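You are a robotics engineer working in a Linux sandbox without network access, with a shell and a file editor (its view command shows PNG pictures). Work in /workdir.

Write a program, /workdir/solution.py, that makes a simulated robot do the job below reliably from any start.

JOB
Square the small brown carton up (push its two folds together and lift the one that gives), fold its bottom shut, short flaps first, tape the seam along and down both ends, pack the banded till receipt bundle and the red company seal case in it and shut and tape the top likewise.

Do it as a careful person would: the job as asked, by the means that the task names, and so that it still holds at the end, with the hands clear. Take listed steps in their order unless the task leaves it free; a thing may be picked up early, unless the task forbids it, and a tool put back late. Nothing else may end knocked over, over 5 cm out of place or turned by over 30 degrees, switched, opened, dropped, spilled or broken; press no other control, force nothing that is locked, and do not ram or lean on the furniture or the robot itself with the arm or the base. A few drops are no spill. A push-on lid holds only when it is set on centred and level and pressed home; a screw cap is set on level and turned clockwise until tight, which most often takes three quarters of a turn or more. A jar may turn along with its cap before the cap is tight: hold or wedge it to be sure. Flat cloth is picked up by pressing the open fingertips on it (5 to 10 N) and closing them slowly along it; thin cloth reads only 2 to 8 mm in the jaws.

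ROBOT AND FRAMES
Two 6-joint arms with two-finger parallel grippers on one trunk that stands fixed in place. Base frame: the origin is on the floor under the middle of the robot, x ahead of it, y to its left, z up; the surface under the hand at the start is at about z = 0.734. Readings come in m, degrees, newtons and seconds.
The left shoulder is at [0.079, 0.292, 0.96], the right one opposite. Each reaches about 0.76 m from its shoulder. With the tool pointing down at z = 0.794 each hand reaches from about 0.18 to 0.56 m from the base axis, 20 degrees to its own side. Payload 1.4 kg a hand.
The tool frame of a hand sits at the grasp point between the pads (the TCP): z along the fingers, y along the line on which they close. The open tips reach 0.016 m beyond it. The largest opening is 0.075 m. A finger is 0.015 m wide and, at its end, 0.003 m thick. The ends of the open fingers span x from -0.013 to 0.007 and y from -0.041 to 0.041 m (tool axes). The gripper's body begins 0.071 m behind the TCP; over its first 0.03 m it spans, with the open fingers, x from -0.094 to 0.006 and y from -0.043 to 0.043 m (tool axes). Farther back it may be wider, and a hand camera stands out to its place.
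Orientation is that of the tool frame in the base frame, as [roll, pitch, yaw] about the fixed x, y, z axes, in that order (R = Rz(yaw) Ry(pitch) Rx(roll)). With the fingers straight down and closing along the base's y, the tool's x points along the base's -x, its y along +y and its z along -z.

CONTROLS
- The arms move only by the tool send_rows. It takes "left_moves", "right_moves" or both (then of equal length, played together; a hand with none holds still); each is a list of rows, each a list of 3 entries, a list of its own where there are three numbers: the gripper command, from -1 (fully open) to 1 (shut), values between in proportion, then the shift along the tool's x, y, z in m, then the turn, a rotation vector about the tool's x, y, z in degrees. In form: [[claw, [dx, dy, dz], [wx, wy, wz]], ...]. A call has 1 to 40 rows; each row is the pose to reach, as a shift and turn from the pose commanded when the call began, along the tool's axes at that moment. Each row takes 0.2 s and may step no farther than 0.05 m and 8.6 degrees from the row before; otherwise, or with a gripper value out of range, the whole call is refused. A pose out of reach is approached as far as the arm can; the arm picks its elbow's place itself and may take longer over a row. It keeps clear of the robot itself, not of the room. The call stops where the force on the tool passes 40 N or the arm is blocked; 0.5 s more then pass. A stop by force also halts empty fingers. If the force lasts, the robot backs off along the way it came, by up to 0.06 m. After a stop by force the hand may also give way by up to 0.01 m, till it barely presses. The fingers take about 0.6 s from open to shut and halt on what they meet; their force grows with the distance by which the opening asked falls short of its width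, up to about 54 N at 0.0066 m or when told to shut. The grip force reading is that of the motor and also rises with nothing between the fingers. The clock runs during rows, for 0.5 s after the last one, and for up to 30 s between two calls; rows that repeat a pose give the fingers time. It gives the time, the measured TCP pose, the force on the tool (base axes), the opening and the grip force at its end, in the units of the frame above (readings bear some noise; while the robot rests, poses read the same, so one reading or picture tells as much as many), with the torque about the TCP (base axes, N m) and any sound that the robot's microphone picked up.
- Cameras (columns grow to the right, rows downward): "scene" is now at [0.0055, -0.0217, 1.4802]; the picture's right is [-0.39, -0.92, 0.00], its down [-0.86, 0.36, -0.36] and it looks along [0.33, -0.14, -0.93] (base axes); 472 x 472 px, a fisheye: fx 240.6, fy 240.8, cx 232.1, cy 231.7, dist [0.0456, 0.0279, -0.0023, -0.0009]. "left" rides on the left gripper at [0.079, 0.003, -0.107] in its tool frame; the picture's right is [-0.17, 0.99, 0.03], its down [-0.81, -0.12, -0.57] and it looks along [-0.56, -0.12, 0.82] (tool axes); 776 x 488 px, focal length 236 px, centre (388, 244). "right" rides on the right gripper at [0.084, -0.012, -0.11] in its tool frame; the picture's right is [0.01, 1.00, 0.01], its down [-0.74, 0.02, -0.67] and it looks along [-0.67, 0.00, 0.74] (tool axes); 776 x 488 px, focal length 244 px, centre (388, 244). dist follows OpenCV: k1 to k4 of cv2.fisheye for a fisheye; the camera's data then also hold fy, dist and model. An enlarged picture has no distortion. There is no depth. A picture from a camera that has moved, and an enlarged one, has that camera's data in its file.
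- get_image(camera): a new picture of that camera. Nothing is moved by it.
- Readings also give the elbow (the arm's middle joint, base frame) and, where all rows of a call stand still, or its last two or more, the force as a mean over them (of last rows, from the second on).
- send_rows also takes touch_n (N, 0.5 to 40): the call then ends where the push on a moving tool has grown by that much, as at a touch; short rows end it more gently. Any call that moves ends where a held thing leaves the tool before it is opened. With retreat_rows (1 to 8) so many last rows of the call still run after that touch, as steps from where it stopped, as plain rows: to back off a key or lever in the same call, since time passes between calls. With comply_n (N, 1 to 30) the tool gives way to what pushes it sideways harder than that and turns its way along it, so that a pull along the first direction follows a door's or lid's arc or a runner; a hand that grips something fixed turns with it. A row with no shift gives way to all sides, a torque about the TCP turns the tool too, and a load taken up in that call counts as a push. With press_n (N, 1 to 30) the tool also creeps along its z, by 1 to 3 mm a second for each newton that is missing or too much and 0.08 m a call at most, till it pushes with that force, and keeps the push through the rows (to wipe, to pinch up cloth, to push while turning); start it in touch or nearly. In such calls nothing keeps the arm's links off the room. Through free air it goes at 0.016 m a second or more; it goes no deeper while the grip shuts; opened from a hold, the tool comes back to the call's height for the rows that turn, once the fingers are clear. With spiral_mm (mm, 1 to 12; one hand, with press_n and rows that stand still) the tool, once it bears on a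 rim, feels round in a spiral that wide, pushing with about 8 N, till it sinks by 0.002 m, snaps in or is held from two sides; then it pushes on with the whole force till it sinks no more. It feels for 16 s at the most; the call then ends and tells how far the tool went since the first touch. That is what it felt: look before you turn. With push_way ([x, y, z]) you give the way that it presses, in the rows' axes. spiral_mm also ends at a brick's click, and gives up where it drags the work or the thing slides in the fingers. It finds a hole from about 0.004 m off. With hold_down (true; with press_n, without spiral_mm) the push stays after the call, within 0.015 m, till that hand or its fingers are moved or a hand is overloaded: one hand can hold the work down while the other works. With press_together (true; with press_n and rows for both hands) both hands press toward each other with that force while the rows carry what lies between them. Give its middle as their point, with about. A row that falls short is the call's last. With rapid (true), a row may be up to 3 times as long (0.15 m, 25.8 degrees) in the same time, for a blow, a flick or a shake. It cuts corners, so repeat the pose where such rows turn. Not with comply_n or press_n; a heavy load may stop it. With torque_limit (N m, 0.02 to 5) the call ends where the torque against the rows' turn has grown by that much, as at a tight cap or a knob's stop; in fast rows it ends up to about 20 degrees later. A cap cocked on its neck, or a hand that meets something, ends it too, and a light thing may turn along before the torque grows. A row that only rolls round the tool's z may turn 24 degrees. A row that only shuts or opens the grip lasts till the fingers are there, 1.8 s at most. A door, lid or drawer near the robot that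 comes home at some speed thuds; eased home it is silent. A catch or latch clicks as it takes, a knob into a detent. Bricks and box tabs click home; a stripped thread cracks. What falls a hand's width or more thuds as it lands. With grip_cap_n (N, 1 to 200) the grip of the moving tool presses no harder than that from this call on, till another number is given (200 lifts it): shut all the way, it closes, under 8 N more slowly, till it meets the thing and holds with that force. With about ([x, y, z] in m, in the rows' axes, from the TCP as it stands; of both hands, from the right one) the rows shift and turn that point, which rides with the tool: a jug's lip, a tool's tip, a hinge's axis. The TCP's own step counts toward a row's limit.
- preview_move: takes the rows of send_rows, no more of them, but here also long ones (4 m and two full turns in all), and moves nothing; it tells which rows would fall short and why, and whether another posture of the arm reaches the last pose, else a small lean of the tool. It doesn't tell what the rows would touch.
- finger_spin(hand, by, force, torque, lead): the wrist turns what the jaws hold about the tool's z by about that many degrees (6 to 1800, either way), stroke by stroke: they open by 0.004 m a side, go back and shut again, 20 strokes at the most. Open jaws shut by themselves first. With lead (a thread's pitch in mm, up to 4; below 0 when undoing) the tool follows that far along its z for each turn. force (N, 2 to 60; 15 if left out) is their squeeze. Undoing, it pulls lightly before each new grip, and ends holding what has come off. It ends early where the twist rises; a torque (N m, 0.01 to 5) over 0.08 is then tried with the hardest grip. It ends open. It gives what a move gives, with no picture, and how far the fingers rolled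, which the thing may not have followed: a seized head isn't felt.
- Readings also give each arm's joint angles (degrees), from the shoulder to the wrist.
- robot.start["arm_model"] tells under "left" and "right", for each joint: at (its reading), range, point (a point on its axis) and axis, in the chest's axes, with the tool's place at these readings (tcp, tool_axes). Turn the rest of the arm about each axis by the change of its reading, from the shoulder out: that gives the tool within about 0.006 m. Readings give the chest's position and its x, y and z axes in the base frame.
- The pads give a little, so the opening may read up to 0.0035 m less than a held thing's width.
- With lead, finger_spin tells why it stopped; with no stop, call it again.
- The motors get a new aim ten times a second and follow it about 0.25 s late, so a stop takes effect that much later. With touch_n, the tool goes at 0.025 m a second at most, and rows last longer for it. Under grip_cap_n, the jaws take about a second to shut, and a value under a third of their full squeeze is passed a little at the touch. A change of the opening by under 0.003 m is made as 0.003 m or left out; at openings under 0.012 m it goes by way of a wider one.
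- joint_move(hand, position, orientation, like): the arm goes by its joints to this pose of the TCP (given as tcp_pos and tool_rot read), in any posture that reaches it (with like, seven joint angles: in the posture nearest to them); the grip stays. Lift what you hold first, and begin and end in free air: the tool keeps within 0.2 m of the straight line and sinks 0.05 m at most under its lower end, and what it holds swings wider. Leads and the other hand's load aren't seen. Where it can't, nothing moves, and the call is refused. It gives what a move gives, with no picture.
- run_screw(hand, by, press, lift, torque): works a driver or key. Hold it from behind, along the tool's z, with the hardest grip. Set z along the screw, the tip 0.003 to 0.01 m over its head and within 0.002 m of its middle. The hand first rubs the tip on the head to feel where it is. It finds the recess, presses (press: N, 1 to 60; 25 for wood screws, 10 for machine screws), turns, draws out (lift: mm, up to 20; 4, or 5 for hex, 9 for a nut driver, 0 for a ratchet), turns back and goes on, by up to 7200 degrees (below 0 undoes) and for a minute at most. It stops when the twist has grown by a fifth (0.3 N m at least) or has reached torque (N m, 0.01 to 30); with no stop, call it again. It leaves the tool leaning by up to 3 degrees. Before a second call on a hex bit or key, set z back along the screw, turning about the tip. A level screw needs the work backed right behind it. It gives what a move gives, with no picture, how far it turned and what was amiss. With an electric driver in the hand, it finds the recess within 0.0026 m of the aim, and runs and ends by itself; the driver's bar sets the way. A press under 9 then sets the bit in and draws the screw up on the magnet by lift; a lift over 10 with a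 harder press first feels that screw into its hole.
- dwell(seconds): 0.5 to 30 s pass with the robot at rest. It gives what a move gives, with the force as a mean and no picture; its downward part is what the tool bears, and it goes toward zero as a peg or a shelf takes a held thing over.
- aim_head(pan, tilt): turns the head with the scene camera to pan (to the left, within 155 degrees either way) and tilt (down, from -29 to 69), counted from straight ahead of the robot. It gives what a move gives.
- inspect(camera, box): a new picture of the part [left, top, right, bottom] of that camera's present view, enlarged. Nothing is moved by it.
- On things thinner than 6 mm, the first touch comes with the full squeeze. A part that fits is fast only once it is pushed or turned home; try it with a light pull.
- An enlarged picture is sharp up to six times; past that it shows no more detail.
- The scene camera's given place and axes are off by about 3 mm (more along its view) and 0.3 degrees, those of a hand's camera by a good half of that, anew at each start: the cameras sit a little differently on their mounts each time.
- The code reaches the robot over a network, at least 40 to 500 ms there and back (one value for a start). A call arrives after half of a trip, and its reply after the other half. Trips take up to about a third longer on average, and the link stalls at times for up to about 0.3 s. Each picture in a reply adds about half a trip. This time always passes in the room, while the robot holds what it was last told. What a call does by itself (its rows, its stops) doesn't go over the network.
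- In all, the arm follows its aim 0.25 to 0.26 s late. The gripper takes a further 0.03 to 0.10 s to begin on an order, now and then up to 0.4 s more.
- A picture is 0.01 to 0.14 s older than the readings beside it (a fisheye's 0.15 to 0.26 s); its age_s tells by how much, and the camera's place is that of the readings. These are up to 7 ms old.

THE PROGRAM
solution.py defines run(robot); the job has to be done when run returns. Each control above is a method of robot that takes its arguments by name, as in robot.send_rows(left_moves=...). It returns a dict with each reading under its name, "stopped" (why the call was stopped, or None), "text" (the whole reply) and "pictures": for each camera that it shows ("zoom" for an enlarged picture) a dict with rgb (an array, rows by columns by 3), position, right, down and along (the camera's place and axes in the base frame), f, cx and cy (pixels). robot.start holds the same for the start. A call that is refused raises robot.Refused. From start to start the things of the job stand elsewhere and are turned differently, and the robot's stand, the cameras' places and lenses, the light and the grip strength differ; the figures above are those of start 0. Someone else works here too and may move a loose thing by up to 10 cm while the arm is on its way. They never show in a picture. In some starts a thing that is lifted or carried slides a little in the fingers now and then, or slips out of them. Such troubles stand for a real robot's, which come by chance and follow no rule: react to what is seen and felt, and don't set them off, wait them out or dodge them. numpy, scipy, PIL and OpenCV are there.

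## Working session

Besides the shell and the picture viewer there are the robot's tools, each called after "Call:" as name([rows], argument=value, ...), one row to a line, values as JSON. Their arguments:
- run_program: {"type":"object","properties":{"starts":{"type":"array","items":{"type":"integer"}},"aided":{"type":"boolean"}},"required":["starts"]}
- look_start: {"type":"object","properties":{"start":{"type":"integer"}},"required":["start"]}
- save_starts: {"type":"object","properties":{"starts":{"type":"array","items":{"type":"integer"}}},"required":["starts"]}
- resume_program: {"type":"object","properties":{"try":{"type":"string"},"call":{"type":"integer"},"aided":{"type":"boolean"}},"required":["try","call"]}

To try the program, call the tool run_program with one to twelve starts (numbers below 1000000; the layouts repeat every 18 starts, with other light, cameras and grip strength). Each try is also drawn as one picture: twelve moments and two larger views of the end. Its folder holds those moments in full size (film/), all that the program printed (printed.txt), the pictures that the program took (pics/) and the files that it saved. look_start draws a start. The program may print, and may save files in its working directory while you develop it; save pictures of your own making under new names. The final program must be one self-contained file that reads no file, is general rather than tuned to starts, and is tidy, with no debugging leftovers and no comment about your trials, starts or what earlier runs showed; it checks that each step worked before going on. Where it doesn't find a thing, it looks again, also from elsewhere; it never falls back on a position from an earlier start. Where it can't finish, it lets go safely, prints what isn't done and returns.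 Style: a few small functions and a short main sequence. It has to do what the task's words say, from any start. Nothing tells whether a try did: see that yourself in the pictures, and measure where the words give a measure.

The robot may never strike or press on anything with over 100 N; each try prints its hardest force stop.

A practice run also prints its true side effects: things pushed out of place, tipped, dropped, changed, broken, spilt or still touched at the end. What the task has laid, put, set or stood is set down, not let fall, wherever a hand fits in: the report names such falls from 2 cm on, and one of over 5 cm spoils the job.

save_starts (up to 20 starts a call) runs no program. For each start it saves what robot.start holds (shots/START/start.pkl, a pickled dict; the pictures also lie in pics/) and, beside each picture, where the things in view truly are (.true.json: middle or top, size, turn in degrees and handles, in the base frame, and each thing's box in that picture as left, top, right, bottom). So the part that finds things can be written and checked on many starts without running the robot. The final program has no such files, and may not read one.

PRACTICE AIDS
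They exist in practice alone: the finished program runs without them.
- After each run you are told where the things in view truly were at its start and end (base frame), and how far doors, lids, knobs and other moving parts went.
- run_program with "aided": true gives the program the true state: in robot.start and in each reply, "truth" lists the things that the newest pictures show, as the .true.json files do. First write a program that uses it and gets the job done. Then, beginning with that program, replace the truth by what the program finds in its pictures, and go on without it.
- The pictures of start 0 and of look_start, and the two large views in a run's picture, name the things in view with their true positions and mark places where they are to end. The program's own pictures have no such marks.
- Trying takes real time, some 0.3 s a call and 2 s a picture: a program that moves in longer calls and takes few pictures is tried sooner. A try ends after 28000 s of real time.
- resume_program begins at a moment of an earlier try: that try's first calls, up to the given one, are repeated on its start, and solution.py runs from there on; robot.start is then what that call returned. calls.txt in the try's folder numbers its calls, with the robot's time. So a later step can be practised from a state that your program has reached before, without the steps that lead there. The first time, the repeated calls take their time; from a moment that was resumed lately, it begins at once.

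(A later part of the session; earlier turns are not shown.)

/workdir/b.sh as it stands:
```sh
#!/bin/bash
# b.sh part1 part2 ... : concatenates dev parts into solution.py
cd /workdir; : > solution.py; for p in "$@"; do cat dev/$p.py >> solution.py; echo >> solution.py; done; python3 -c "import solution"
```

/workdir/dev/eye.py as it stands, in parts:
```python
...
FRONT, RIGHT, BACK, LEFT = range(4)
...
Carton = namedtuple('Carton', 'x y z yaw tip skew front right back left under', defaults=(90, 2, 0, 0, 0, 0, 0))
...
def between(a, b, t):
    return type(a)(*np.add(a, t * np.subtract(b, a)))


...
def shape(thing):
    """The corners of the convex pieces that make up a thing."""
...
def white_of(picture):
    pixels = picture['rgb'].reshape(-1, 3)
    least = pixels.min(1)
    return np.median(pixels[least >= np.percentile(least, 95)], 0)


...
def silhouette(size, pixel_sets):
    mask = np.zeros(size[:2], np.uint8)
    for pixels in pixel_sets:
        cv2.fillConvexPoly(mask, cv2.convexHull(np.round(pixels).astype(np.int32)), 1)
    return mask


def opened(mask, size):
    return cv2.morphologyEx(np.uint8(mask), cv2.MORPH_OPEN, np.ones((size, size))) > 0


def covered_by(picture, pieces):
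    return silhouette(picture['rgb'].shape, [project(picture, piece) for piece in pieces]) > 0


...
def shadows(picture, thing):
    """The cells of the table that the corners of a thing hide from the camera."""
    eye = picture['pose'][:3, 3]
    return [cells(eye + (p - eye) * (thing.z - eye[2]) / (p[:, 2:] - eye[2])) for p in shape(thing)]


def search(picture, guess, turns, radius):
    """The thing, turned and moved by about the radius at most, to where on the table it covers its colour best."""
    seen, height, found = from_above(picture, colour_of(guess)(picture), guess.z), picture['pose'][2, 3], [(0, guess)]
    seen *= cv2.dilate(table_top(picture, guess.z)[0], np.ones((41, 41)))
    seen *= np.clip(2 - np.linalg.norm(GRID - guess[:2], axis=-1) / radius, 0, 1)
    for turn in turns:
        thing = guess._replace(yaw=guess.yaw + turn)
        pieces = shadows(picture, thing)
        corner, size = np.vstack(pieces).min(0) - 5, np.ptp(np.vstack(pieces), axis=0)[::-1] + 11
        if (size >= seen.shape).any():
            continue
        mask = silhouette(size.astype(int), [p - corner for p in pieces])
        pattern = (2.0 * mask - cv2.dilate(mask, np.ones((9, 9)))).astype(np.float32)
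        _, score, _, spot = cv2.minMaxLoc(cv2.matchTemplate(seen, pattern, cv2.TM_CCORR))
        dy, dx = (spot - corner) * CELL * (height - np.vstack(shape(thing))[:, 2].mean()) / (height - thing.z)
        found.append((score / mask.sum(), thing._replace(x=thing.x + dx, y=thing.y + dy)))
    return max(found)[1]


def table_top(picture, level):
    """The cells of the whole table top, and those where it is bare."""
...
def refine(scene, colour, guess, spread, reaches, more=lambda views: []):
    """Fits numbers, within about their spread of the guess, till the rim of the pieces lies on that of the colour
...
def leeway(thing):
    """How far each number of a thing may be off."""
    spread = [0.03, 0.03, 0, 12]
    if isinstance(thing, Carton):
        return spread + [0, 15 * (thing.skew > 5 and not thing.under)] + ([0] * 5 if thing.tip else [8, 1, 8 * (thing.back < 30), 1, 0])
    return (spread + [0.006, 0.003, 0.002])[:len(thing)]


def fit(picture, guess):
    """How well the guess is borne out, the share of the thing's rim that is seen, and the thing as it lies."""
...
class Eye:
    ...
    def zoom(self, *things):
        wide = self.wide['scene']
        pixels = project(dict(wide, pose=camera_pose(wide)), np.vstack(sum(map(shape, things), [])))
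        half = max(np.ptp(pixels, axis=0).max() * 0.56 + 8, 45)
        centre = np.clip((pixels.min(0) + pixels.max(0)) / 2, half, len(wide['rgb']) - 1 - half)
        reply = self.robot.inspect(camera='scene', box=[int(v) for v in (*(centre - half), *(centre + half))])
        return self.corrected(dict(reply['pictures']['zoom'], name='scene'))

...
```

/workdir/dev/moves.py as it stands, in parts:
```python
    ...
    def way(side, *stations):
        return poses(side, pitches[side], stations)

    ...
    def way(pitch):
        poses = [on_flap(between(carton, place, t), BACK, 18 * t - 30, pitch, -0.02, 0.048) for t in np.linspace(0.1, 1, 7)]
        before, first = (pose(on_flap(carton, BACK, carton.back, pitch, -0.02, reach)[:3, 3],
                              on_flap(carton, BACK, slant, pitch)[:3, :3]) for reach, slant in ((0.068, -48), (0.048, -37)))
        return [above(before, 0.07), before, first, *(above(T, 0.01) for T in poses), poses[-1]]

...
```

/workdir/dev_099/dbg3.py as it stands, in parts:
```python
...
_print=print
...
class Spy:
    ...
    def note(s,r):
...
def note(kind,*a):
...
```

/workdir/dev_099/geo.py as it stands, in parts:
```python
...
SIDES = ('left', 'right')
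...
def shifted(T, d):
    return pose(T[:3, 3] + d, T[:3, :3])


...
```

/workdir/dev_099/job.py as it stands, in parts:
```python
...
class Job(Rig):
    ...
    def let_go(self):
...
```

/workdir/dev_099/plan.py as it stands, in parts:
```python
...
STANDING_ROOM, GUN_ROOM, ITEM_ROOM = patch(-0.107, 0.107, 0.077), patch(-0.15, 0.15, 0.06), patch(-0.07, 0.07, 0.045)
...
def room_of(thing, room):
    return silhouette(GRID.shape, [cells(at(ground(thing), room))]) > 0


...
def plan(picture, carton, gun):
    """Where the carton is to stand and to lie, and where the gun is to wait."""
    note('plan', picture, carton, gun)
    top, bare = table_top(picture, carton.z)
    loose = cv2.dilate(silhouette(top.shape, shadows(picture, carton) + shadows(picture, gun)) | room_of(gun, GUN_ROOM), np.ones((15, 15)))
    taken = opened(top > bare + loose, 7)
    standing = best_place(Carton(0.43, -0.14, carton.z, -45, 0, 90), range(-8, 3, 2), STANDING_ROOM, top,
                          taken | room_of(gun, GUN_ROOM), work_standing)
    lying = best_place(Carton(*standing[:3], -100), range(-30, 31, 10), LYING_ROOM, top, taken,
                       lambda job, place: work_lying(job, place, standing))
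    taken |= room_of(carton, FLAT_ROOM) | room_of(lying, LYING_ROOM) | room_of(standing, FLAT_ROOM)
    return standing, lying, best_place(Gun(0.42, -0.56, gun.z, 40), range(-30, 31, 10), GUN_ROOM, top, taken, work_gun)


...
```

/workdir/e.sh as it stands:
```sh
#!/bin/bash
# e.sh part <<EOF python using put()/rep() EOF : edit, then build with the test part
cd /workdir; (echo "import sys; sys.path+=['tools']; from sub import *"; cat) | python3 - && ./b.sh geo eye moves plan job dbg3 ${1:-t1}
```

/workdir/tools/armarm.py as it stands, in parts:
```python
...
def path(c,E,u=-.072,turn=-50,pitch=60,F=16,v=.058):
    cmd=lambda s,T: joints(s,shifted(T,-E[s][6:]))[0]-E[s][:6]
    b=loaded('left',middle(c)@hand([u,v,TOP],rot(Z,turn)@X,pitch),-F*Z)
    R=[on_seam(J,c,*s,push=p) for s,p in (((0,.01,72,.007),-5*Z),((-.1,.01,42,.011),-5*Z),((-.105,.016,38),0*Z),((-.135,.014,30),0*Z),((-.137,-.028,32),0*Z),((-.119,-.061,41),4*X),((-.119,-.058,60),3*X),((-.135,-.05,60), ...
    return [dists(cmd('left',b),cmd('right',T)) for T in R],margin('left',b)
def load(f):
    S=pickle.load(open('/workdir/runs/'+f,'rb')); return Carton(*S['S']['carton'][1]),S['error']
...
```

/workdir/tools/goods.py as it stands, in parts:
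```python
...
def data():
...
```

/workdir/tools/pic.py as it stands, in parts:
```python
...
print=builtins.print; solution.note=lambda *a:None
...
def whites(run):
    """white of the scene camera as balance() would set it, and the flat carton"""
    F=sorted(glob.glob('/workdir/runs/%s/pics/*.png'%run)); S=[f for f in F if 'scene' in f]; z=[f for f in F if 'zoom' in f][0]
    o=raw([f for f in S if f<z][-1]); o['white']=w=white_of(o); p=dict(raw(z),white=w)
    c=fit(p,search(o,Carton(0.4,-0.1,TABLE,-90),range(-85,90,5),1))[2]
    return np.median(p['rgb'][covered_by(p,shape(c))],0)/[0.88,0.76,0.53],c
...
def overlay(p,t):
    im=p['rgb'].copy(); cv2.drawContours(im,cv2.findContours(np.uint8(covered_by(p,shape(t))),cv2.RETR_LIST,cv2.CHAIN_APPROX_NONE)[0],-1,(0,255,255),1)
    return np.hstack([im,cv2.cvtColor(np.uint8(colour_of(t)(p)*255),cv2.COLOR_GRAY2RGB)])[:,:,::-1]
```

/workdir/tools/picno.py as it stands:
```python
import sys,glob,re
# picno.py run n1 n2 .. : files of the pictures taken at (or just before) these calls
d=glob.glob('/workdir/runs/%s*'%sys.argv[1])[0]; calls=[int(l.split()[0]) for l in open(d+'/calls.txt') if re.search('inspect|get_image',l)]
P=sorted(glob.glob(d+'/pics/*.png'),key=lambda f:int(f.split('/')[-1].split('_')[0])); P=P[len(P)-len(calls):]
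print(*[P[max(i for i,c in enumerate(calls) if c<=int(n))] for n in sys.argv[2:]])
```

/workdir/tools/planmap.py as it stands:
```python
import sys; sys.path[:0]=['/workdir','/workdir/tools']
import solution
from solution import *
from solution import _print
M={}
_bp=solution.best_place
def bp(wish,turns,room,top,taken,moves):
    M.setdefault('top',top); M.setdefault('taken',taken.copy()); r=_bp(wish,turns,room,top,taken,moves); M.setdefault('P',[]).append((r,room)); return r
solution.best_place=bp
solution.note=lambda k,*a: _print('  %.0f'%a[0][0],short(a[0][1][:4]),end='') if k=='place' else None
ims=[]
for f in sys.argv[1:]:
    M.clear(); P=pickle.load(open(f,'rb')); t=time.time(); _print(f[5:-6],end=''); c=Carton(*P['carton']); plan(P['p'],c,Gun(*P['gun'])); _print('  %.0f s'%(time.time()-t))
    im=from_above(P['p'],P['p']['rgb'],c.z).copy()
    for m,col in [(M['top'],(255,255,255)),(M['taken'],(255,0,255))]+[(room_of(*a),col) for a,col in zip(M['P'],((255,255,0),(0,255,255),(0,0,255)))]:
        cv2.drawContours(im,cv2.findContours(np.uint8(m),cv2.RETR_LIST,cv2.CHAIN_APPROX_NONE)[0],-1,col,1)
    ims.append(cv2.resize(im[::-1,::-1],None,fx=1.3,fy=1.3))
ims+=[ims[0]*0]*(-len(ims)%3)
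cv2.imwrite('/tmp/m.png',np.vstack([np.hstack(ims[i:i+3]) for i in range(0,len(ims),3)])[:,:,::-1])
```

```bash
cd /workdir && cat > /tmp/c.py <<'E'
import sys,pickle; sys.path[:0]=['/workdir/tools']
from pic import *
L=pickle.load(open('runs/101_start114/L.pkl','rb')); ims=[]
for e in L[:2]:
  p=e['p']; g=Carton(*e['guesses'][1][1]); print('guess',np.array(g))
  for R in ((60,),(60,45),(60,45,30),(60,45,30,20,12,8,6),(30,20,12,8,6),(20,20,12,8,6),(12,12,8,6),(60,45,30,20,12,12,12,8,8,8,6)):
    x,sh=refine(lambda x:([p],shape(g._make(x))),brown,np.array(g),leeway(g),R); print(R,round(sh,2),x)
    if e is L[0] and len(R) in (7,5): ims.append(overlay(p,g._make(x))[30:420,50:260])
t=Carton(.433,-.152,g.z,-40,0,52.5,0,0,-9); p=L[0]['p']; x,sh=refine(lambda x:([p],shape(t._make(x))),brown,np.array(t),leeway(t),(8,6,6)); print(sh,x); ims.append(overlay(p,t._make(x))[30:420,50:260])
cv2.imwrite('/tmp/m.png',cv2.resize(np.hstack(ims),None,fx=1.6,fy=1.6))
E
python3 /tmp/c.py
```

```text
guess [  0.42   -0.14    0.731 -45.      0.     54.65    0.      0.    -12.      0.      0.   ]
(60,) 0.4 [  0.441  -0.152   0.731 -40.434   0.     53.363  -4.345  -3.086  -4.448   2.554   0.   ]
(60, 45) 0.49 [  0.443  -0.153   0.731 -40.547   0.     53.522  -3.941  -1.68   -4.438   3.179   0.   ]
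(60, 45, 30) 0.49 [  0.443  -0.153   0.731 -41.045   0.     53.308  -4.831  -0.663  -4.675   2.931   0.   ]
(60, 45, 30, 20, 12, 8, 6) 0.56 [  0.45   -0.158   0.731 -40.988   0.     53.45   -5.534   0.236  -3.955   0.512   0.   ]
(30, 20, 12, 8, 6) 0.56 [  0.45   -0.158   0.731 -40.953   0.     53.465  -5.46    0.264  -3.945   0.515   0.   ]
(20, 20, 12, 8, 6) 0.56 [  0.45   -0.158   0.731 -40.941   0.     53.48   -5.47    0.264  -3.846   0.501   0.   ]
(12, 12, 8, 6) 0.6 [  0.449  -0.157   0.731 -40.9     0.     53.141  -5.457   0.24   -4.348   0.676   0.   ]
(60, 45, 30, 20, 12, 12, 12, 8, 8, 8, 6) 0.57 [  0.45   -0.158   0.731 -40.956   0.     53.532  -5.455   0.262  -3.976   0.451   0.   ]
guess [  0.432  -0.146   0.731 -40.      0.     54.65    0.      0.    -12.      0.      0.   ]
(60,) 0.44 [  0.442  -0.152   0.731 -41.332   0.     53.55   -4.682  -2.211  -0.439   3.578   0.   ]
(60, 45) 0.5 [  0.442  -0.153   0.731 -40.585   0.     53.287  -3.887  -2.053  -5.501   3.652   0.   ]
(60, 45, 30) 0.49 [  0.443  -0.153   0.731 -41.281   0.     53.162  -5.214  -1.002  -4.47    3.169   0.   ]
(60, 45, 30, 20, 12, 8, 6) 0.58 [  0.45   -0.158   0.731 -40.987   0.     53.45   -5.548   0.278  -4.057   0.564   0.   ]
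(30, 20, 12, 8, 6) 0.58 [  0.45   -0.158   0.731 -40.988   0.     53.452  -5.551   0.284  -4.053   0.564   0.   ]
(20, 20, 12, 8, 6) 0.59 [  0.45   -0.158   0.731 -40.978   0.     53.488  -5.563   0.286  -3.991   0.537   0.   ]
(12, 12, 8, 6) 0.57 [  0.45   -0.158   0.731 -40.987   0.     53.479  -5.575   0.27   -3.981   0.546   0.   ]
(60, 45, 30, 20, 12, 12, 12, 8, 8, 8, 6) 0.58 [  0.45   -0.158   0.731 -40.985   0.     53.508  -5.557   0.343  -4.078   0.514   0.   ]
0.5648148148148148 [  0.45   -0.158   0.731 -40.979   0.     53.544  -5.468   0.304  -3.773   0.466   0.   ]
```

View /tmp/m.png

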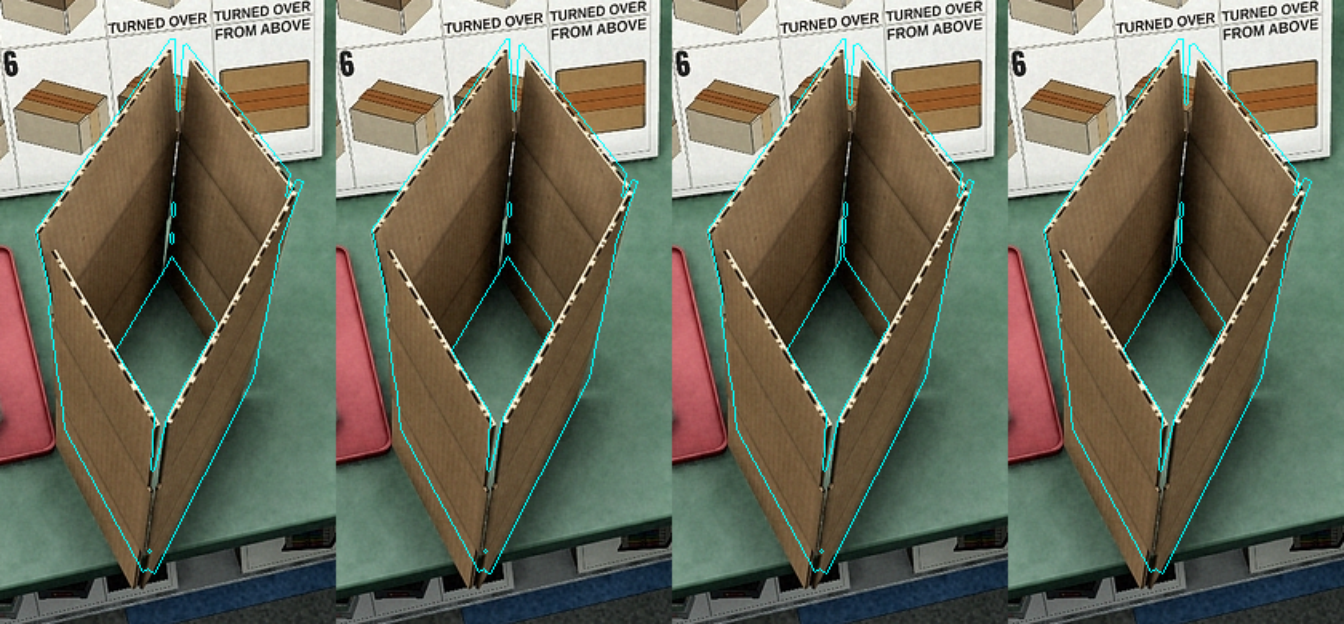

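```bash
cd /workdir; sed -i 's/im\[::-1,::-1\],None,fx=1.3,fy=1.3/im[::-1,::-1][40:190,70:350],None,fx=2.4,fy=2.4/; s/-len(ims)%3/-len(ims)%2/; s/i:i+3/i:i+2/; s/len(ims),3)/len(ims),2)/' tools/planmap.py; python3 tools/planmap.py runs/101_start114/P.pkl runs/097_start42/P.pkl; python3 - <<'E'
import pickle,glob
for f in glob.glob('runs/*/P.pkl'):
    P=pickle.load(open(f,'rb')); s=int(f.split('start')[1].split('/')[0])
    if s%18==6: print(f,P['truth'].get('outgoing goods tray'))
E
```

```text
101_start114  0 (0.420 -0.140 0.731 -45)  3 (0.400 -0.270 0.731 -100)  2 (0.420 -0.670 0.731 10)  49 s
097_start42  1 (0.430 -0.160 0.731 -45)  3 (0.400 -0.270 0.731 -100)  2 (0.420 -0.670 0.731 10)  50 s
runs/087_start6/P.pkl {'name': 'outgoing goods tray', 'centre': [0.541, 0.069, 0.742], 'size': [0.26, 0.23, 0.012], 'yaw': -91.0, 'tilt': 0, 'foot_top_z': [0.736, 0.748]}
runs/091_start6/P.pkl {'name': 'outgoing goods tray', 'centre': [0.541, 0.069, 0.742], 'size': [0.26, 0.23, 0.012], 'yaw': -91.0, 'tilt': 0, 'foot_top_z': [0.736, 0.748]}
runs/095_start24/P.pkl {'name': 'outgoing goods tray', 'centre': [0.541, 0.069, 0.742], 'size': [0.26, 0.23, 0.012], 'yaw': -91.0, 'tilt': 0, 'foot_top_z': [0.736, 0.748], 'n': 62}
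runs/097_start42/P.pkl {'name': 'outgoing goods tray', 'centre': [0.541, 0.069, 0.742], 'size': [0.26, 0.23, 0.012], 'yaw': -91.0, 'tilt': 0, 'foot_top_z': [0.736, 0.748], 'n': 59}
runs/101_start114/P.pkl {'name': 'outgoing goods tray', 'centre': [0.541, 0.069, 0.742], 'size': [0.26, 0.23, 0.012], 'yaw': -91.0, 'tilt': 0, 'foot_top_z': [0.736, 0.748], 'n': 62}
```

View /tmp/m.png

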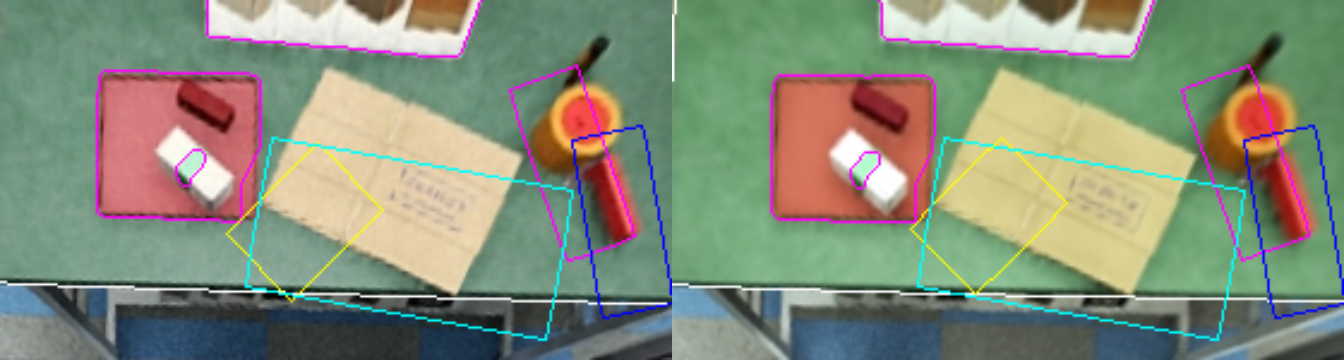

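```bash
cd /workdir && ./e.sh all <<'E'
rep('plan','''    loose = cv2.dilate(silhouette(top.shape, shadows(picture, carton) + shadows(picture, gun)) | room_of(gun, GUN_ROOM), np.ones((15, 15)))
    taken = opened(top > bare + loose, 7)
''','''    by_gun = grown(silhouette(top.shape, shadows(picture, gun)) | room_of(gun, GUN_ROOM), 15)
    taken = opened(top > (bare | by_gun | grown(silhouette(top.shape, shadows(picture, carton)), 3)), 7)
''')
rep('eye','''def covered_by(''','''def grown(mask, size):
    return cv2.dilate(np.uint8(mask), np.ones((size, size)))


def covered_by(''','cv2.dilate(table_top(picture, guess.z)[0], np.ones((41, 41)))','grown(table_top(picture, guess.z)[0], 41)','cv2.dilate(mask, np.ones((9, 9)))','grown(mask, 9)')
E
(python3 tools/planmap.py runs/097_start38/P.pkl runs/097_start49/P.pkl runs/095_start16/P.pkl > /tmp/a.txt &) ; python3 tools/planmap.py runs/101_start114/P.pkl runs/097_start42/P.pkl runs/101_start109/P.pkl runs/097_start53/P.pkl; cat /tmp/a.txt
```

```text
101_start114  -0 (0.420 -0.170 0.731 -47)  1 (0.420 -0.280 0.731 -100)  1 (0.430 -0.680 0.731 10)  82 s
097_start42  -0 (0.420 -0.170 0.731 -47)  0 (0.420 -0.280 0.731 -100)  1 (0.430 -0.680 0.731 10)  78 s
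101_start109  0 (0.440 -0.140 0.726 -45)  1 (0.430 -0.310 0.726 -90)  -2 (0.420 -0.700 0.726 10)  34 s
097_start53  1 (0.420 -0.160 0.734 -45)  3 (0.400 -0.270 0.734 -100)  2 (0.420 -0.670 0.734 10)  49 s
097_start38  0 (0.420 -0.150 0.731 -47)  2 (0.390 -0.210 0.731 -100)  4 (0.460 -0.610 0.731 30)  52 s
097_start49  2 (0.430 -0.140 0.735 -45)  5 (0.430 -0.190 0.735 -100)  4 (0.450 -0.620 0.735 30)  28 s
095_start16  3 (0.420 -0.140 0.739 -45)  5 (0.420 -0.190 0.739 -100)  4 (0.440 -0.620 0.739 30)  25 s
```

View /tmp/m.png

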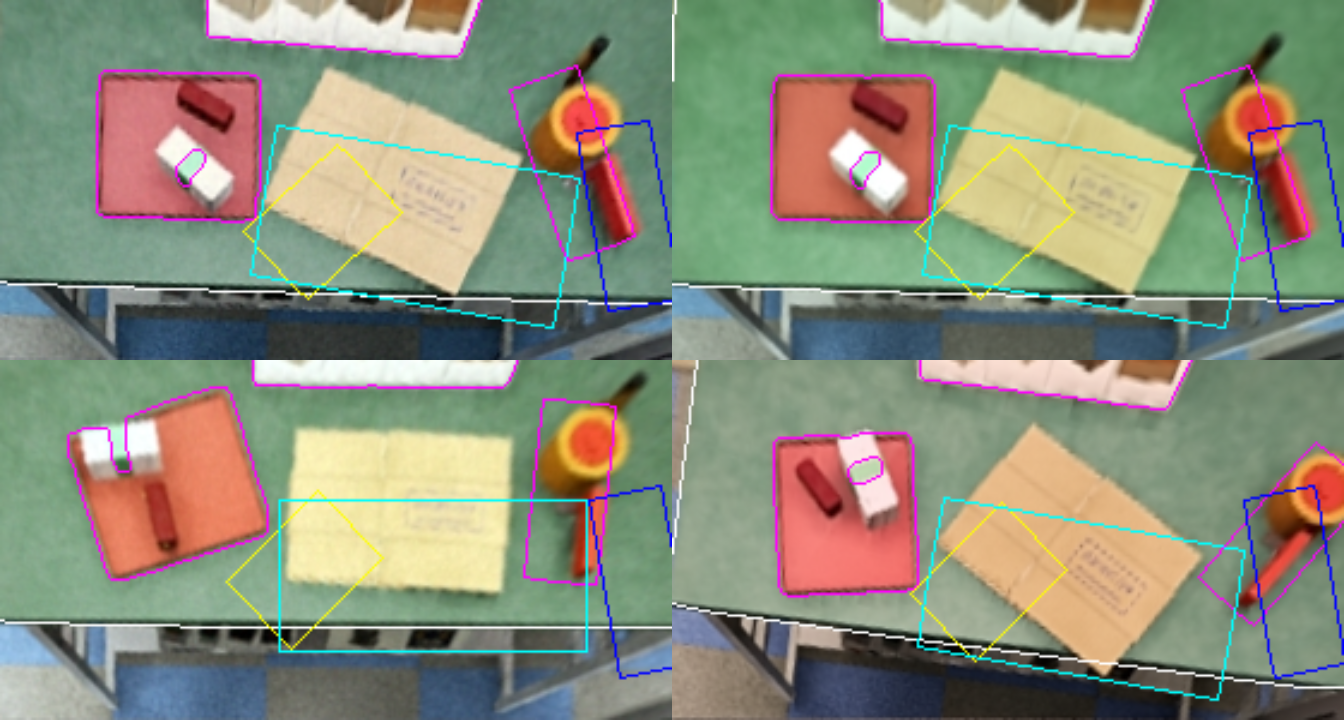

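```bash
cd /workdir && ./e.sh all <<'E'
rep('moves','''    """Takes the lying carton by its uppermost near flap and stands it up at its place."""''','''    """Takes the lying carton by its uppermost near flap, stands it up clear of the tray and slides it to its place."""''',
'''between(carton, place, t), BACK, 18''','''between(carton, beside, t), BACK, 18''',
'''for T in poses), poses[-1]]

    poses =''','''for T in poses), poses[-1], shifted(poses[-1], Y * 0.025)]

    beside = place._replace(y=place.y - 0.025)
    poses =''')
rep('eye','''        for found in chain([guesses], searches):
            picture = self.zoom(*found)
            _, share, thing = max(fit(picture, guess) for guess in found)
            note('find', picture, found, thing, share)
            if share > 0.6:
''','''        fits = []
        for found, enough in zip(chain([guesses], searches), (0.6, 0.55, 0.5, 0.45)):
            picture = self.zoom(*found)
            fits += [fit(picture, guess) for guess in found]
            _, share, thing = max(fits)
            note('find', picture, found, thing, share)
            if share > enough:
''','''        """Sets each camera's white by the colour of the card."""''','''        """Sets each camera's white by the colour of the card; the head's, which has white paper in view, only half way."""''',
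'''            self.white[name] = np.median(np.vstack(card), 0) / [0.88, 0.76, 0.53]''','''            white = np.median(np.vstack(card), 0) / [0.88, 0.76, 0.53]
            self.white[name] = white if name in SIDES else (white + self.white[name]) / 2''')
rep('job','''    except Trouble as trouble:
        with suppress(Trouble):
            job.let_go()''','''    except Exception as trouble:
        with suppress(Exception):
            job.let_go()''')
E
cat > tools/ends.py <<'E'
import sys,glob,re,cv2,numpy as np
# ends.py RUN..: for each run the taped bottom, the packed carton, the taped top, its first end, and the last view
rows=[]
for run in sys.argv[1:]:
  for d in sorted(glob.glob('/workdir/runs/%s*'%run)):
    P=sorted(glob.glob(d+'/pics/*.png'),key=lambda f:int(f.split('/')[-1].split('_')[0])); R=[i for i,f in enumerate(P) if 'right' in f and i>30]; L=[i for i,f in enumerate(P) if 'left' in f and i>30]
    checks=[i for i in R if not any(0<i-l<3 for l in L)]
    F=sorted(glob.glob(d+'/film/*.png'))
    pick=[P[checks[0]-1],P[checks[0]],P[L[-2]+2],P[checks[-1]-1],P[checks[-1]]] if checks else P[-5:]
    ims=[]
    for f in pick:
        im=cv2.imread(f); 
        if im.shape[1]>600: im=im[:400,130:530]
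        ims.append(cv2.resize(im,(220,220),interpolation=cv2.INTER_AREA))
    row=np.hstack(ims); cv2.putText(row,d.split('start')[1],(3,15),0,.55,(0,255,255),2); rows.append(row)
cv2.imwrite('/tmp/m.png',np.vstack(rows))
E
python3 tools/ends.py 100_start109 100_start112 100_start119; ls runs/100_start109/film
```

```text
00_0s.png
01_41s.png
02_82s.png
03_159s.png
04_257s.png
05_367s.png
06_572s.png
07_684s.png
08_757s.png
09_878s.png
10_1027s.png
11_1212s.png
```

View /tmp/m.png

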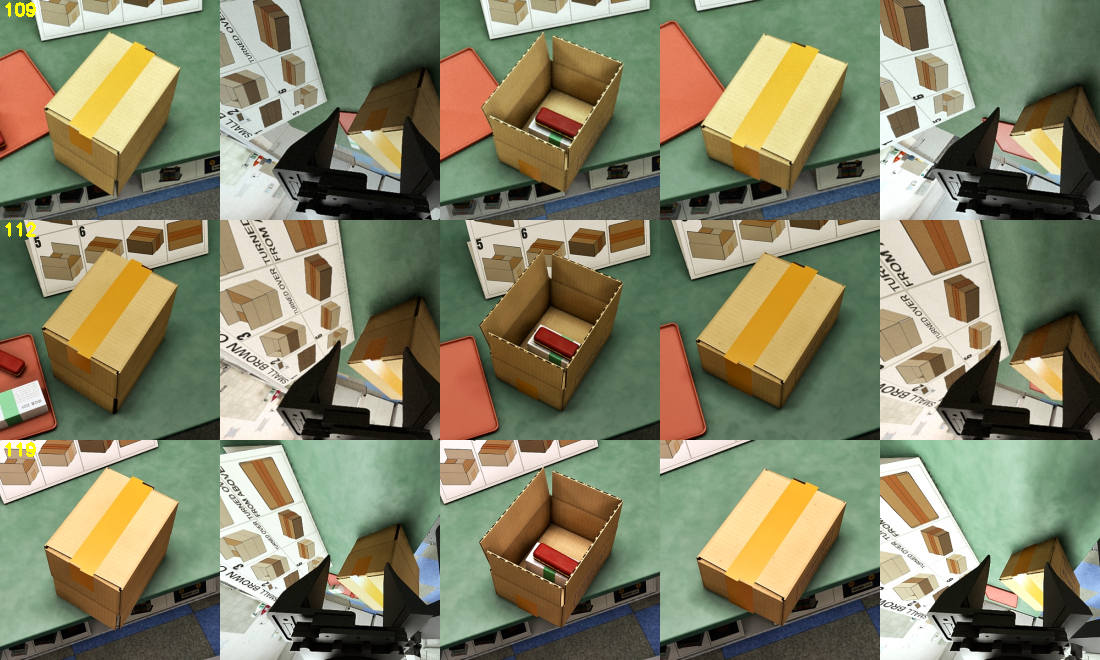

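```bash
cd /workdir; cat > /tmp/c.py <<'E'
import sys; sys.path[:0]=['/workdir/tools']
import goods
from goods import *
ld=pickle.load; R=[]
for mean in (0,1):
    def load(f):
        S=ld(f); E=S['eye']
        if mean: E['white']['scene']=(E['white']['scene']+white_of(E['wide']['scene']))/2
        return S
    pickle.load=load; o=[]; N=[]
    for a,n,p,t in data():
        _,sh,s=fit(p,t); o.append((sh,*s[:2],isinstance(t,Case))); N.append((a,n))
    R.append(o)
R=np.array(R)
for c in (0,1):
    m=R[0,:,3]==c; _print(c,m.sum(),np.sort(R[:,m,0],1)[:,:6],R[:,m,0].mean(1),np.sort(np.linalg.norm(R[0,m,1:3]-R[1,m,1:3],axis=1))[-3:]*1000)
E
python3 /tmp/c.py
```

```text
Traceback (most recent call last):
  File "/tmp/c.py", line 16, in <module>
    m=R[0,:,3]==c; _print(c,m.sum(),np.sort(R[:,m,0],1)[:,:6],R[:,m,0].mean(1),np.sort(np.linalg.norm(R[0,m,1:3]-R[1,m,1:3],axis=1))[-3:]*1000)
                   ^^^^^^
NameError: name '_print' is not defined. Did you mean: 'print'?
```

```bash
cd /workdir && sed -i 's/^from goods import \*/from goods import *\nfrom solution import _print/' /tmp/c.py && python3 /tmp/c.py
```

```text
0 44 [[0.671 0.741 0.825 0.85  0.853 0.855]
 [0.679 0.741 0.825 0.84  0.85  0.853]] [0.899 0.901] [0.201 0.312 0.548]
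1 43 [[0.712 0.74  0.78  0.788 0.79  0.807]
 [0.712 0.74  0.78  0.788 0.79  0.807]] [0.914 0.912] [0.105 0.138 2.789]
```

Call:
run_program(starts=[114,127,143,128,126,138], aided=true)

```text
start 114: the program ran to its end; ended at 1340 s after 563 calls; force stops 0; side effects: none; picture: runs/102_start114/film.png
truly, at the start (base frame, m): small brown carton middle [0.521, -0.214, 0.738], turned -116.0 degrees; banded till receipt bundle middle [0.489, 0.04, 0.76], turned 49.0 degrees; small brown carton inside top [0.48, -0.195, 0.815], turned -116.0 degrees; red company seal case middle [0.599, 0.024, 0.754], turned -120.0 degrees; small brown carton back bottom flap middle [0.376, -0.311, 0.747], turned to 0.0 degrees (shut 90.0, open 0.0); small brown carton right bottom flap middle [0.366, -0.34, 0.741], turned to -0.0 degrees (shut 90.0, open 0.0); small brown carton front bottom flap middle [0.441, -0.176, 0.738], turned to 0.0 degrees (shut 90.0, open 0.0); small brown carton back wall middle [0.456, -0.349, 0.747], turned to 178.0 degrees (shut 90.0, open 0.0); small brown carton left bottom flap middle [0.457, -0.15, 0.744], turned to 0.0 degrees (shut 90.0, open 0.0); small brown carton left wall middle [0.534, -0.187, 0.744], turned to 2.0 degrees (shut 90.0, open 0.0); small brown carton back top flap middle [0.536, -0.388, 0.747], turned to 0.0 degrees (shut 90.0, open 0.0); small brown carton front top flap middle [0.601, -0.253, 0.738], turned to 0.0 degrees (shut 90.0, open 0.0); small brown carton left top flap middle [0.61, -0.224, 0.744], turned to 0.0 degrees (shut 90.0, open 0.0)
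truly, at the end (base frame, m): small brown carton middle [0.479, -0.108, 0.789], turned -44.0 degrees; red company seal case middle [0.424, -0.17, 0.794], turned 48.0 degrees; small brown carton back wall middle [0.376, -0.222, 0.789], turned to 92.5 degrees (shut 90.0, open 0.0)
truly, parts that move: small brown carton back bottom flap turns from 90 (shut) to 0 (open) degrees: 0 at the start, -13.7 to 90.5 on the way, 90.1 at the end; small brown carton right bottom flap turns from 90 (shut) to 0 (open) degrees: -0 at the start, -0.4 to 164.5 on the way, 90.4 at the end; small brown carton front bottom flap turns from 90 (shut) to 0 (open) degrees: 0 at the start, -6.4 to 90.4 on the way, 90.1 at the end; small brown carton back wall turns from 90 (shut) to 0 (open) degrees: 178 at the start, 45.1 to 178 on the way, 92.5 at the end; small brown carton left bottom flap turns from 90 (shut) to 0 (open) degrees: 0 at the start, 0 to 161.6 on the way, 90 at the end; small brown carton left wall turns from 90 (shut) to 0 (open) degrees: 2 at the start, 2 to 134.9 on the way, 87.5 at the end; small brown carton back top flap turns from 90 (shut) to 0 (open) degrees: 0 at the start, -1.1 to 90.4 on the way, 90.4 at the end; small brown carton front top flap turns from 90 (shut) to 0 (open) degrees: 0 at the start, -15.1 to 90.4 on the way, 90.4 at the end
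#79   !! ["right hand out of reach, approached as far as the arm can: row 1 (row 1: the arm can't take that pose from this posture; short by 0.0 m and 3.0 degrees)"] ['carry_gun:1280', 'set_gun:922', 'grip:263']
#250   !! ["right hand out of reach, approached as far as the arm can: row 1 (row 1: the arm can't take that pose from this posture; short by 0.0 m and 3.0 degrees)"] ['use_gun:1370', 'set_gun:922', 'grip:263']
#297   !! ["right hand out of reach, approached as far as the arm can: row 1 (row 1: the arm can't take that pose from this posture; short by 0.0 m and 3.0 degrees)"] ['use_gun:1370', 'set_gun:922', 'grip:263']
#344   !! ["right hand out of reach, approached as far as the arm can: row 1 (row 1: the arm can't take that pose from this posture; short by 0.0 m and 3.0 degrees)"] ['use_gun:1370', 'set_gun:922', 'grip:263']
#423 PUSHED ds tray [3. 2. 0.] 1.0 since 422
#438 PUSHED ds tray [5. 6. 0.] 0.0 since 425
#539   !! ["right hand out of reach, approached as far as the arm can: row 1 (row 1: the arm can't take that pose from this posture; short by 0.0 m and 3.0 degrees)"] ['use_gun:1370', 'set_gun:922', 'grip:263']
#563 OK

start 127: the program ran to its end; ended at 1153 s after 470 calls; force stops 0; side effects: none; picture: runs/102_start127/film.png
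truly, at the start (base frame, m): small brown carton middle [0.546, -0.217, 0.728], turned -94.0 degrees; banded till receipt bundle middle [0.623, 0.161, 0.751], turned 99.0 degrees; small brown carton inside top [0.502, -0.214, 0.805], turned -94.0 degrees; red company seal case middle [0.522, 0.099, 0.745], turned -166.0 degrees; small brown carton right bottom flap middle [0.45, -0.391, 0.731], turned to -0.0 degrees (shut 90.0, open 0.0); small brown carton back bottom flap middle [0.448, -0.36, 0.737], turned to 0.0 degrees (shut 90.0, open 0.0); red tape gun middle [0.579, -0.583, 0.756], turned -7.0 degrees; small brown carton back wall middle [0.536, -0.366, 0.737], turned to 178.0 degrees (shut 90.0, open 0.0); small brown carton back top flap middle [0.625, -0.372, 0.737], turned to 0.0 degrees (shut 90.0, open 0.0); small brown carton front bottom flap middle [0.458, -0.211, 0.728], turned to 0.0 degrees (shut 90.0, open 0.0)
truly, at the end (base frame, m): small brown carton middle [0.49, -0.085, 0.779], turned -43.0 degrees; red company seal case middle [0.433, -0.138, 0.787], turned -134.0 degrees
truly, parts that move: small brown carton right bottom flap turns from 90 (shut) to 0 (open) degrees: -0 at the start, -0 to 159.2 on the way, 89.7 at the end; small brown carton back bottom flap turns from 90 (shut) to 0 (open) degrees: 0 at the start, -15.4 to 90.4 on the way, 90.1 at the end; small brown carton back wall turns from 90 (shut) to 0 (open) degrees: 178 at the start, 50.1 to 178 on the way, 92.5 at the end; small brown carton back top flap turns from 90 (shut) to 0 (open) degrees: 0 at the start, -0.6 to 90.4 on the way, 90.4 at the end; small brown carton front bottom flap turns from 90 (shut) to 0 (open) degrees: 0 at the start, -7.1 to 90.4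 on the way, 90 at the end; small brown carton left bottom flap turns from 90 (shut) to 0 (open) degrees: 0 at the start, 0 to 161.9 on the way, 90.2 at the end; small brown carton left wall turns from 90 (shut) to 0 (open) degrees: 2 at the start, 2 to 129.9 on the way, 87.5 at the end; small brown carton left top flap turns from 90 (shut) to 0 (open) degrees: 0 at the start, -1.4 to 162.9 on the way, 95.2 at the end
#470 OK

start 143: the program ran to its end; ended at 1316 s after 487 calls; force stops 0; side effects: none; picture: runs/102_start143/film.png
truly, at the start (base frame, m): small brown carton middle [0.518, -0.227, 0.735], turned -129.0 degrees; banded till receipt bundle middle [0.57, 0.044, 0.758], turned 22.0 degrees; small brown carton inside top [0.483, -0.199, 0.812], turned -129.0 degrees; red company seal case middle [0.563, 0.125, 0.751], turned -142.0 degrees; small brown carton back bottom flap middle [0.354, -0.287, 0.745], turned to 0.0 degrees (shut 90.0, open 0.0); small brown carton right bottom flap middle [0.338, -0.313, 0.738], turned to -0.0 degrees (shut 90.0, open 0.0); small brown carton back wall middle [0.423, -0.343, 0.745], turned to 178.0 degrees (shut 90.0, open 0.0); small brown carton front bottom flap middle [0.449, -0.171, 0.735], turned to 0.0 degrees (shut 90.0, open 0.0); small brown carton left bottom flap middle [0.471, -0.15, 0.742], turned to 0.0 degrees (shut 90.0, open 0.0); small brown carton left wall middle [0.537, -0.204, 0.742], turned to 2.0 degrees (shut 90.0, open 0.0); small brown carton back top flap middle [0.492, -0.399, 0.745], turned to 0.0 degrees (shut 90.0, open 0.0); small brown carton front top flap middle [0.587, -0.283, 0.735], turned to 0.0 degrees (shut 90.0, open 0.0); small brown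 carton left top flap middle [0.603, -0.257, 0.742], turned to 0.0 degrees (shut 90.0, open 0.0); outgoing goods tray middle [0.527, 0.083, 0.739], turned 3.0 degrees
truly, at the end (base frame, m): small brown carton middle [0.492, -0.113, 0.786], turned -47.0 degrees; banded till receipt bundle middle [0.472, 0.283, 0.754], turned 0.0 degrees
truly, parts that move: small brown carton back bottom flap turns from 90 (shut) to 0 (open) degrees: 0 at the start, -14.5 to 90.6 on the way, 90 at the end; small brown carton right bottom flap turns from 90 (shut) to 0 (open) degrees: -0 at the start, -0 to 164.3 on the way, 92.6 at the end; small brown carton back wall turns from 90 (shut) to 0 (open) degrees: 178 at the start, 45.5 to 178 on the way, 92.6 at the end; small brown carton front bottom flap turns from 90 (shut) to 0 (open) degrees: 0 at the start, -6.6 to 90.5 on the way, 90 at the end; small brown carton left bottom flap turns from 90 (shut) to 0 (open) degrees: 0 at the start, 0 to 162.8 on the way, 90.4 at the end; small brown carton left wall turns from 90 (shut) to 0 (open) degrees: 2 at the start, 2 to 134.5 on the way, 87.4 at the end; small brown carton back top flap turns from 90 (shut) to 0 (open) degrees: 0 at the start, -1 to 90.4 on the way, 90.4 at the end; small brown carton front top flap turns from 90 (shut) to 0 (open) degrees: 0 at the start, -14.8 to 90.5 on the way, 90.4 at the end
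#296 pack: the left hand does not hold what it should
#364 PUSHED ds tray [-1.  5.  0.] -2.0 since 351
#487 OK

start 128: the program ran to its end; ended at 1180 s after 468 calls; force stops 0; side effects: none; picture: runs/102_start128/film.png
truly, at the start (base frame, m): small brown carton middle [0.314, -0.157, 0.734], turned -108.0 degrees; banded till receipt bundle middle [0.46, 0.186, 0.756], turned -115.0 degrees; small brown carton inside top [0.271, -0.144, 0.81], turned -108.0 degrees; red company seal case middle [0.357, 0.219, 0.75], turned 125.0 degrees; small brown carton left wall middle [0.323, -0.129, 0.74], turned to 2.0 degrees (shut 90.0, open 0.0); small brown carton left bottom flap middle [0.242, -0.103, 0.74], turned to 0.0 degrees (shut 90.0, open 0.0); small brown carton front bottom flap middle [0.229, -0.131, 0.734], turned to 0.0 degrees (shut 90.0, open 0.0); small brown carton back wall middle [0.269, -0.3, 0.743], turned to 178.0 degrees (shut 90.0, open 0.0); outgoing goods tray middle [0.411, 0.165, 0.738], turned 88.0 degrees; small brown carton left top flap middle [0.404, -0.154, 0.74], turned to 0.0 degrees (shut 90.0, open 0.0); small brown carton front top flap middle [0.399, -0.184, 0.734], turned to 0.0 degrees (shut 90.0, open 0.0); small brown carton back bottom flap middle [0.184, -0.274, 0.743], turned to 0.0 degrees (shut 90.0, open 0.0); small brown carton back top flap middle [0.353, -0.327, 0.743], turned to 0.0 degrees (shut 90.0, open 0.0); carton leaflet middle [0.661, -0.278, 0.865], turned -82.0 degrees
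truly, at the end (base frame, m): small brown carton middle [0.471, -0.09, 0.784], turned -45.0 degrees; red company seal case middle [0.413, -0.146, 0.79], turned -135.0 degrees; red tape gun middle [0.33, -0.605, 0.761], turned 12.0 degrees
truly, parts that move: small brown carton left wall turns from 90 (shut) to 0 (open) degrees: 2 at the start, 2 to 128.7 on the way, 87.7 at the end; small brown carton left bottom flap turns from 90 (shut) to 0 (open) degrees: 0 at the start, 0 to 163.2 on the way, 91.7 at the end; small brown carton front bottom flap turns from 90 (shut) to 0 (open) degrees: 0 at the start, -3.1 to 90.5 on the way, 90.1 at the end; small brown carton back wall turns from 90 (shut) to 0 (open) degrees: 178 at the start, 51.3 to 178 on the way, 92.3 at the end; small brown carton left top flap turns from 90 (shut) to 0 (open) degrees: 0 at the start, -1.4 to 164.3 on the way, 96.2 at the end; small brown carton front top flap turns from 90 (shut) to 0 (open) degrees: 0 at the start, -12.2 to 90.5 on the way, 90.3 at the end; small brown carton back bottom flap turns from 90 (shut) to 0 (open) degrees: 0 at the start, -14.3 to 90.6 on the way, 90.1 at the end; small brown carton back top flap turns from 90 (shut) to 0 (open) degrees: 0 at the start, -0.4 to 90.5 on the way, 90.4 at the end
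#48   !! ["right hand out of reach, approached as far as the arm can: row 22 (row 22: the arm would meet the robot's body; short by 0.003 m and 3.0 degrees)"] ['look_round:639', 'swing:256', 'move:252']
#58   !! ["right hand out of reach, approached as far as the arm can: row 8 (row 8: the arm would meet the robot's body; short by 0.004 m and 7.0 degrees)"] ['look_round:639', 'swing:256', 'move:252']
#100 square: a fold has slipped off the fingertips
#467 OK

start 126: the program ran to its end; ended at 1085 s after 459 calls; force stops 0; side effects: none; picture: runs/102_start126/film.png
truly, at the start (base frame, m): small brown carton middle [0.494, -0.112, 0.736], turned -79.0 degrees; banded till receipt bundle middle [0.491, 0.178, 0.761], turned 153.0 degrees; small brown carton inside top [0.45, -0.12, 0.813], turned -79.0 degrees; red company seal case middle [0.581, 0.116, 0.753], turned -116.0 degrees; small brown carton left bottom flap middle [0.405, -0.098, 0.742], turned to 0.0 degrees (shut 90.0, open 0.0); small brown carton front bottom flap middle [0.406, -0.128, 0.736], turned to 0.0 degrees (shut 90.0, open 0.0); small brown carton back bottom flap middle [0.434, -0.276, 0.745], turned to 0.0 degrees (shut 90.0, open 0.0); small brown carton left wall middle [0.488, -0.082, 0.742], turned to 2.0 degrees (shut 90.0, open 0.0); small brown carton back wall middle [0.521, -0.259, 0.745], turned to 178.0 degrees (shut 90.0, open 0.0); small brown carton left top flap middle [0.572, -0.067, 0.742], turned to 0.0 degrees (shut 90.0, open 0.0); small brown carton front top flap middle [0.581, -0.095, 0.736], turned to 0.0 degrees (shut 90.0, open 0.0); small brown carton back top flap middle [0.609, -0.243, 0.745], turned to 0.0 degrees (shut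 90.0, open 0.0); red tape gun middle [0.486, -0.45, 0.763], turned 31.0 degrees; outgoing goods tray middle [0.558, 0.192, 0.741], turned -117.0 degrees
truly, at the end (base frame, m): small brown carton middle [0.487, -0.088, 0.787], turned -45.0 degrees; red company seal case middle [0.432, -0.147, 0.799], turned -133.0 degrees
truly, parts that move: small brown carton left bottom flap turns from 90 (shut) to 0 (open) degrees: 0 at the start, 0 to 163.6 on the way, 90.3 at the end; small brown carton front bottom flap turns from 90 (shut) to 0 (open) degrees: 0 at the start, -5.4 to 90.4 on the way, 90.1 at the end; small brown carton back bottom flap turns from 90 (shut) to 0 (open) degrees: 0 at the start, -12.8 to 90.5 on the way, 90.1 at the end; small brown carton left wall turns from 90 (shut) to 0 (open) degrees: 2 at the start, 2 to 129.8 on the way, 87.4 at the end; small brown carton back wall turns from 90 (shut) to 0 (open) degrees: 178 at the start, 50.2 to 178 on the way, 92.6 at the end; small brown carton left top flap turns from 90 (shut) to 0 (open) degrees: 0 at the start, -1.4 to 162.9 on the way, 94.6 at the end; small brown carton front top flap turns from 90 (shut) to 0 (open) degrees: 0 at the start, -13.6 to 90.4 on the way, 90.4 at the end; small brown carton back top flap turns from 90 (shut) to 0 (open) degrees: 0 at the start, -1.6 to 90.4 on the way, 90.3 at the end
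#459 OK

start 138: the program ran to its end; ended at 1221 s after 500 calls; force stops 0; side effects: none; picture: runs/102_start138/film.png
truly, at the start (base frame, m): small brown carton middle [0.396, 0.0, 0.738], turned -90.0 degrees; banded till receipt bundle middle [0.459, 0.316, 0.761], turned 58.0 degrees; small brown carton inside top [0.352, 0.0, 0.815], turned -90.0 degrees; red company seal case middle [0.366, 0.337, 0.755], turned 81.0 degrees; red tape gun middle [0.381, -0.451, 0.765], turned 17.0 degrees; outgoing goods tray middle [0.437, 0.282, 0.742], turned 104.0 degrees; small brown carton right wall middle [0.397, -0.18, 0.741], turned to 2.0 degrees (shut 90.0, open 0.0); small brown carton right bottom flap middle [0.312, -0.18, 0.741], turned to -0.0 degrees (shut 90.0, open 0.0); small brown carton left bottom flap middle [0.311, 0.03, 0.745], turned to 0.0 degrees (shut 90.0, open 0.0); small brown carton left wall middle [0.396, 0.03, 0.745], turned to 2.0 degrees (shut 90.0, open 0.0); small brown carton right top flap middle [0.482, -0.18, 0.741], turned to -0.0 degrees (shut 90.0, open 0.0); small brown carton back wall middle [0.397, -0.15, 0.747], turned to 178.0 degrees (shut 90.0, open 0.0); small brown carton back bottom flap middle [0.308, -0.15, 0.747], turned to 0.0 degrees (shut 90.0, open 0.0); small brown carton left top flap middle [0.481, 0.031, 0.745], turned to 0.0 degrees (shut 90.0, open 0.0); small brown carton front bottom flap middle [0.308, 0.0, 0.738], turned to 0.0 degrees (shut 90.0, open 0.0); small brown carton back top flap middle [0.486, -0.149, 0.747], turned to 0.0 degrees (shut 90.0, open 0.0)
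truly, at the end (base frame, m): small brown carton middle [0.492, -0.09, 0.789], turned -45.0 degrees; red company seal case middle [0.438, -0.148, 0.795], turned 46.0 degrees; red tape gun middle [0.38, -0.447, 0.765], turned 17.0 degrees
truly, parts that move: small brown carton right wall turns from 90 (shut) to 0 (open) degrees: 2 at the start, 2 to 134.7 on the way, 87.4 at the end; small brown carton right bottom flap turns from 90 (shut) to 0 (open) degrees: -0 at the start, -0 to 164.1 on the way, 91.2 at the end; small brown carton left bottom flap turns from 90 (shut) to 0 (open) degrees: 0 at the start, 0 to 162.4 on the way, 91.3 at the end; small brown carton left wall turns from 90 (shut) to 0 (open) degrees: 2 at the start, 2 to 134.7 on the way, 87.4 at the end; small brown carton right top flap turns from 90 (shut) to 0 (open) degrees: -0 at the start, -0 to 164.2 on the way, 94.4 at the end; small brown carton back wall turns from 90 (shut) to 0 (open) degrees: 178 at the start, 45.3 to 178 on the way, 92.6 at the end; small brown carton back bottom flap turns from 90 (shut) to 0 (open) degrees: 0 at the start, -14.3 to 90.6 on the way, 90.1 at the end; small brown carton left top flap turns from 90 (shut) to 0 (open) degrees: 0 at the start, -1.4 to 162.9 on the way, 95 at the end
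#500 OK
```

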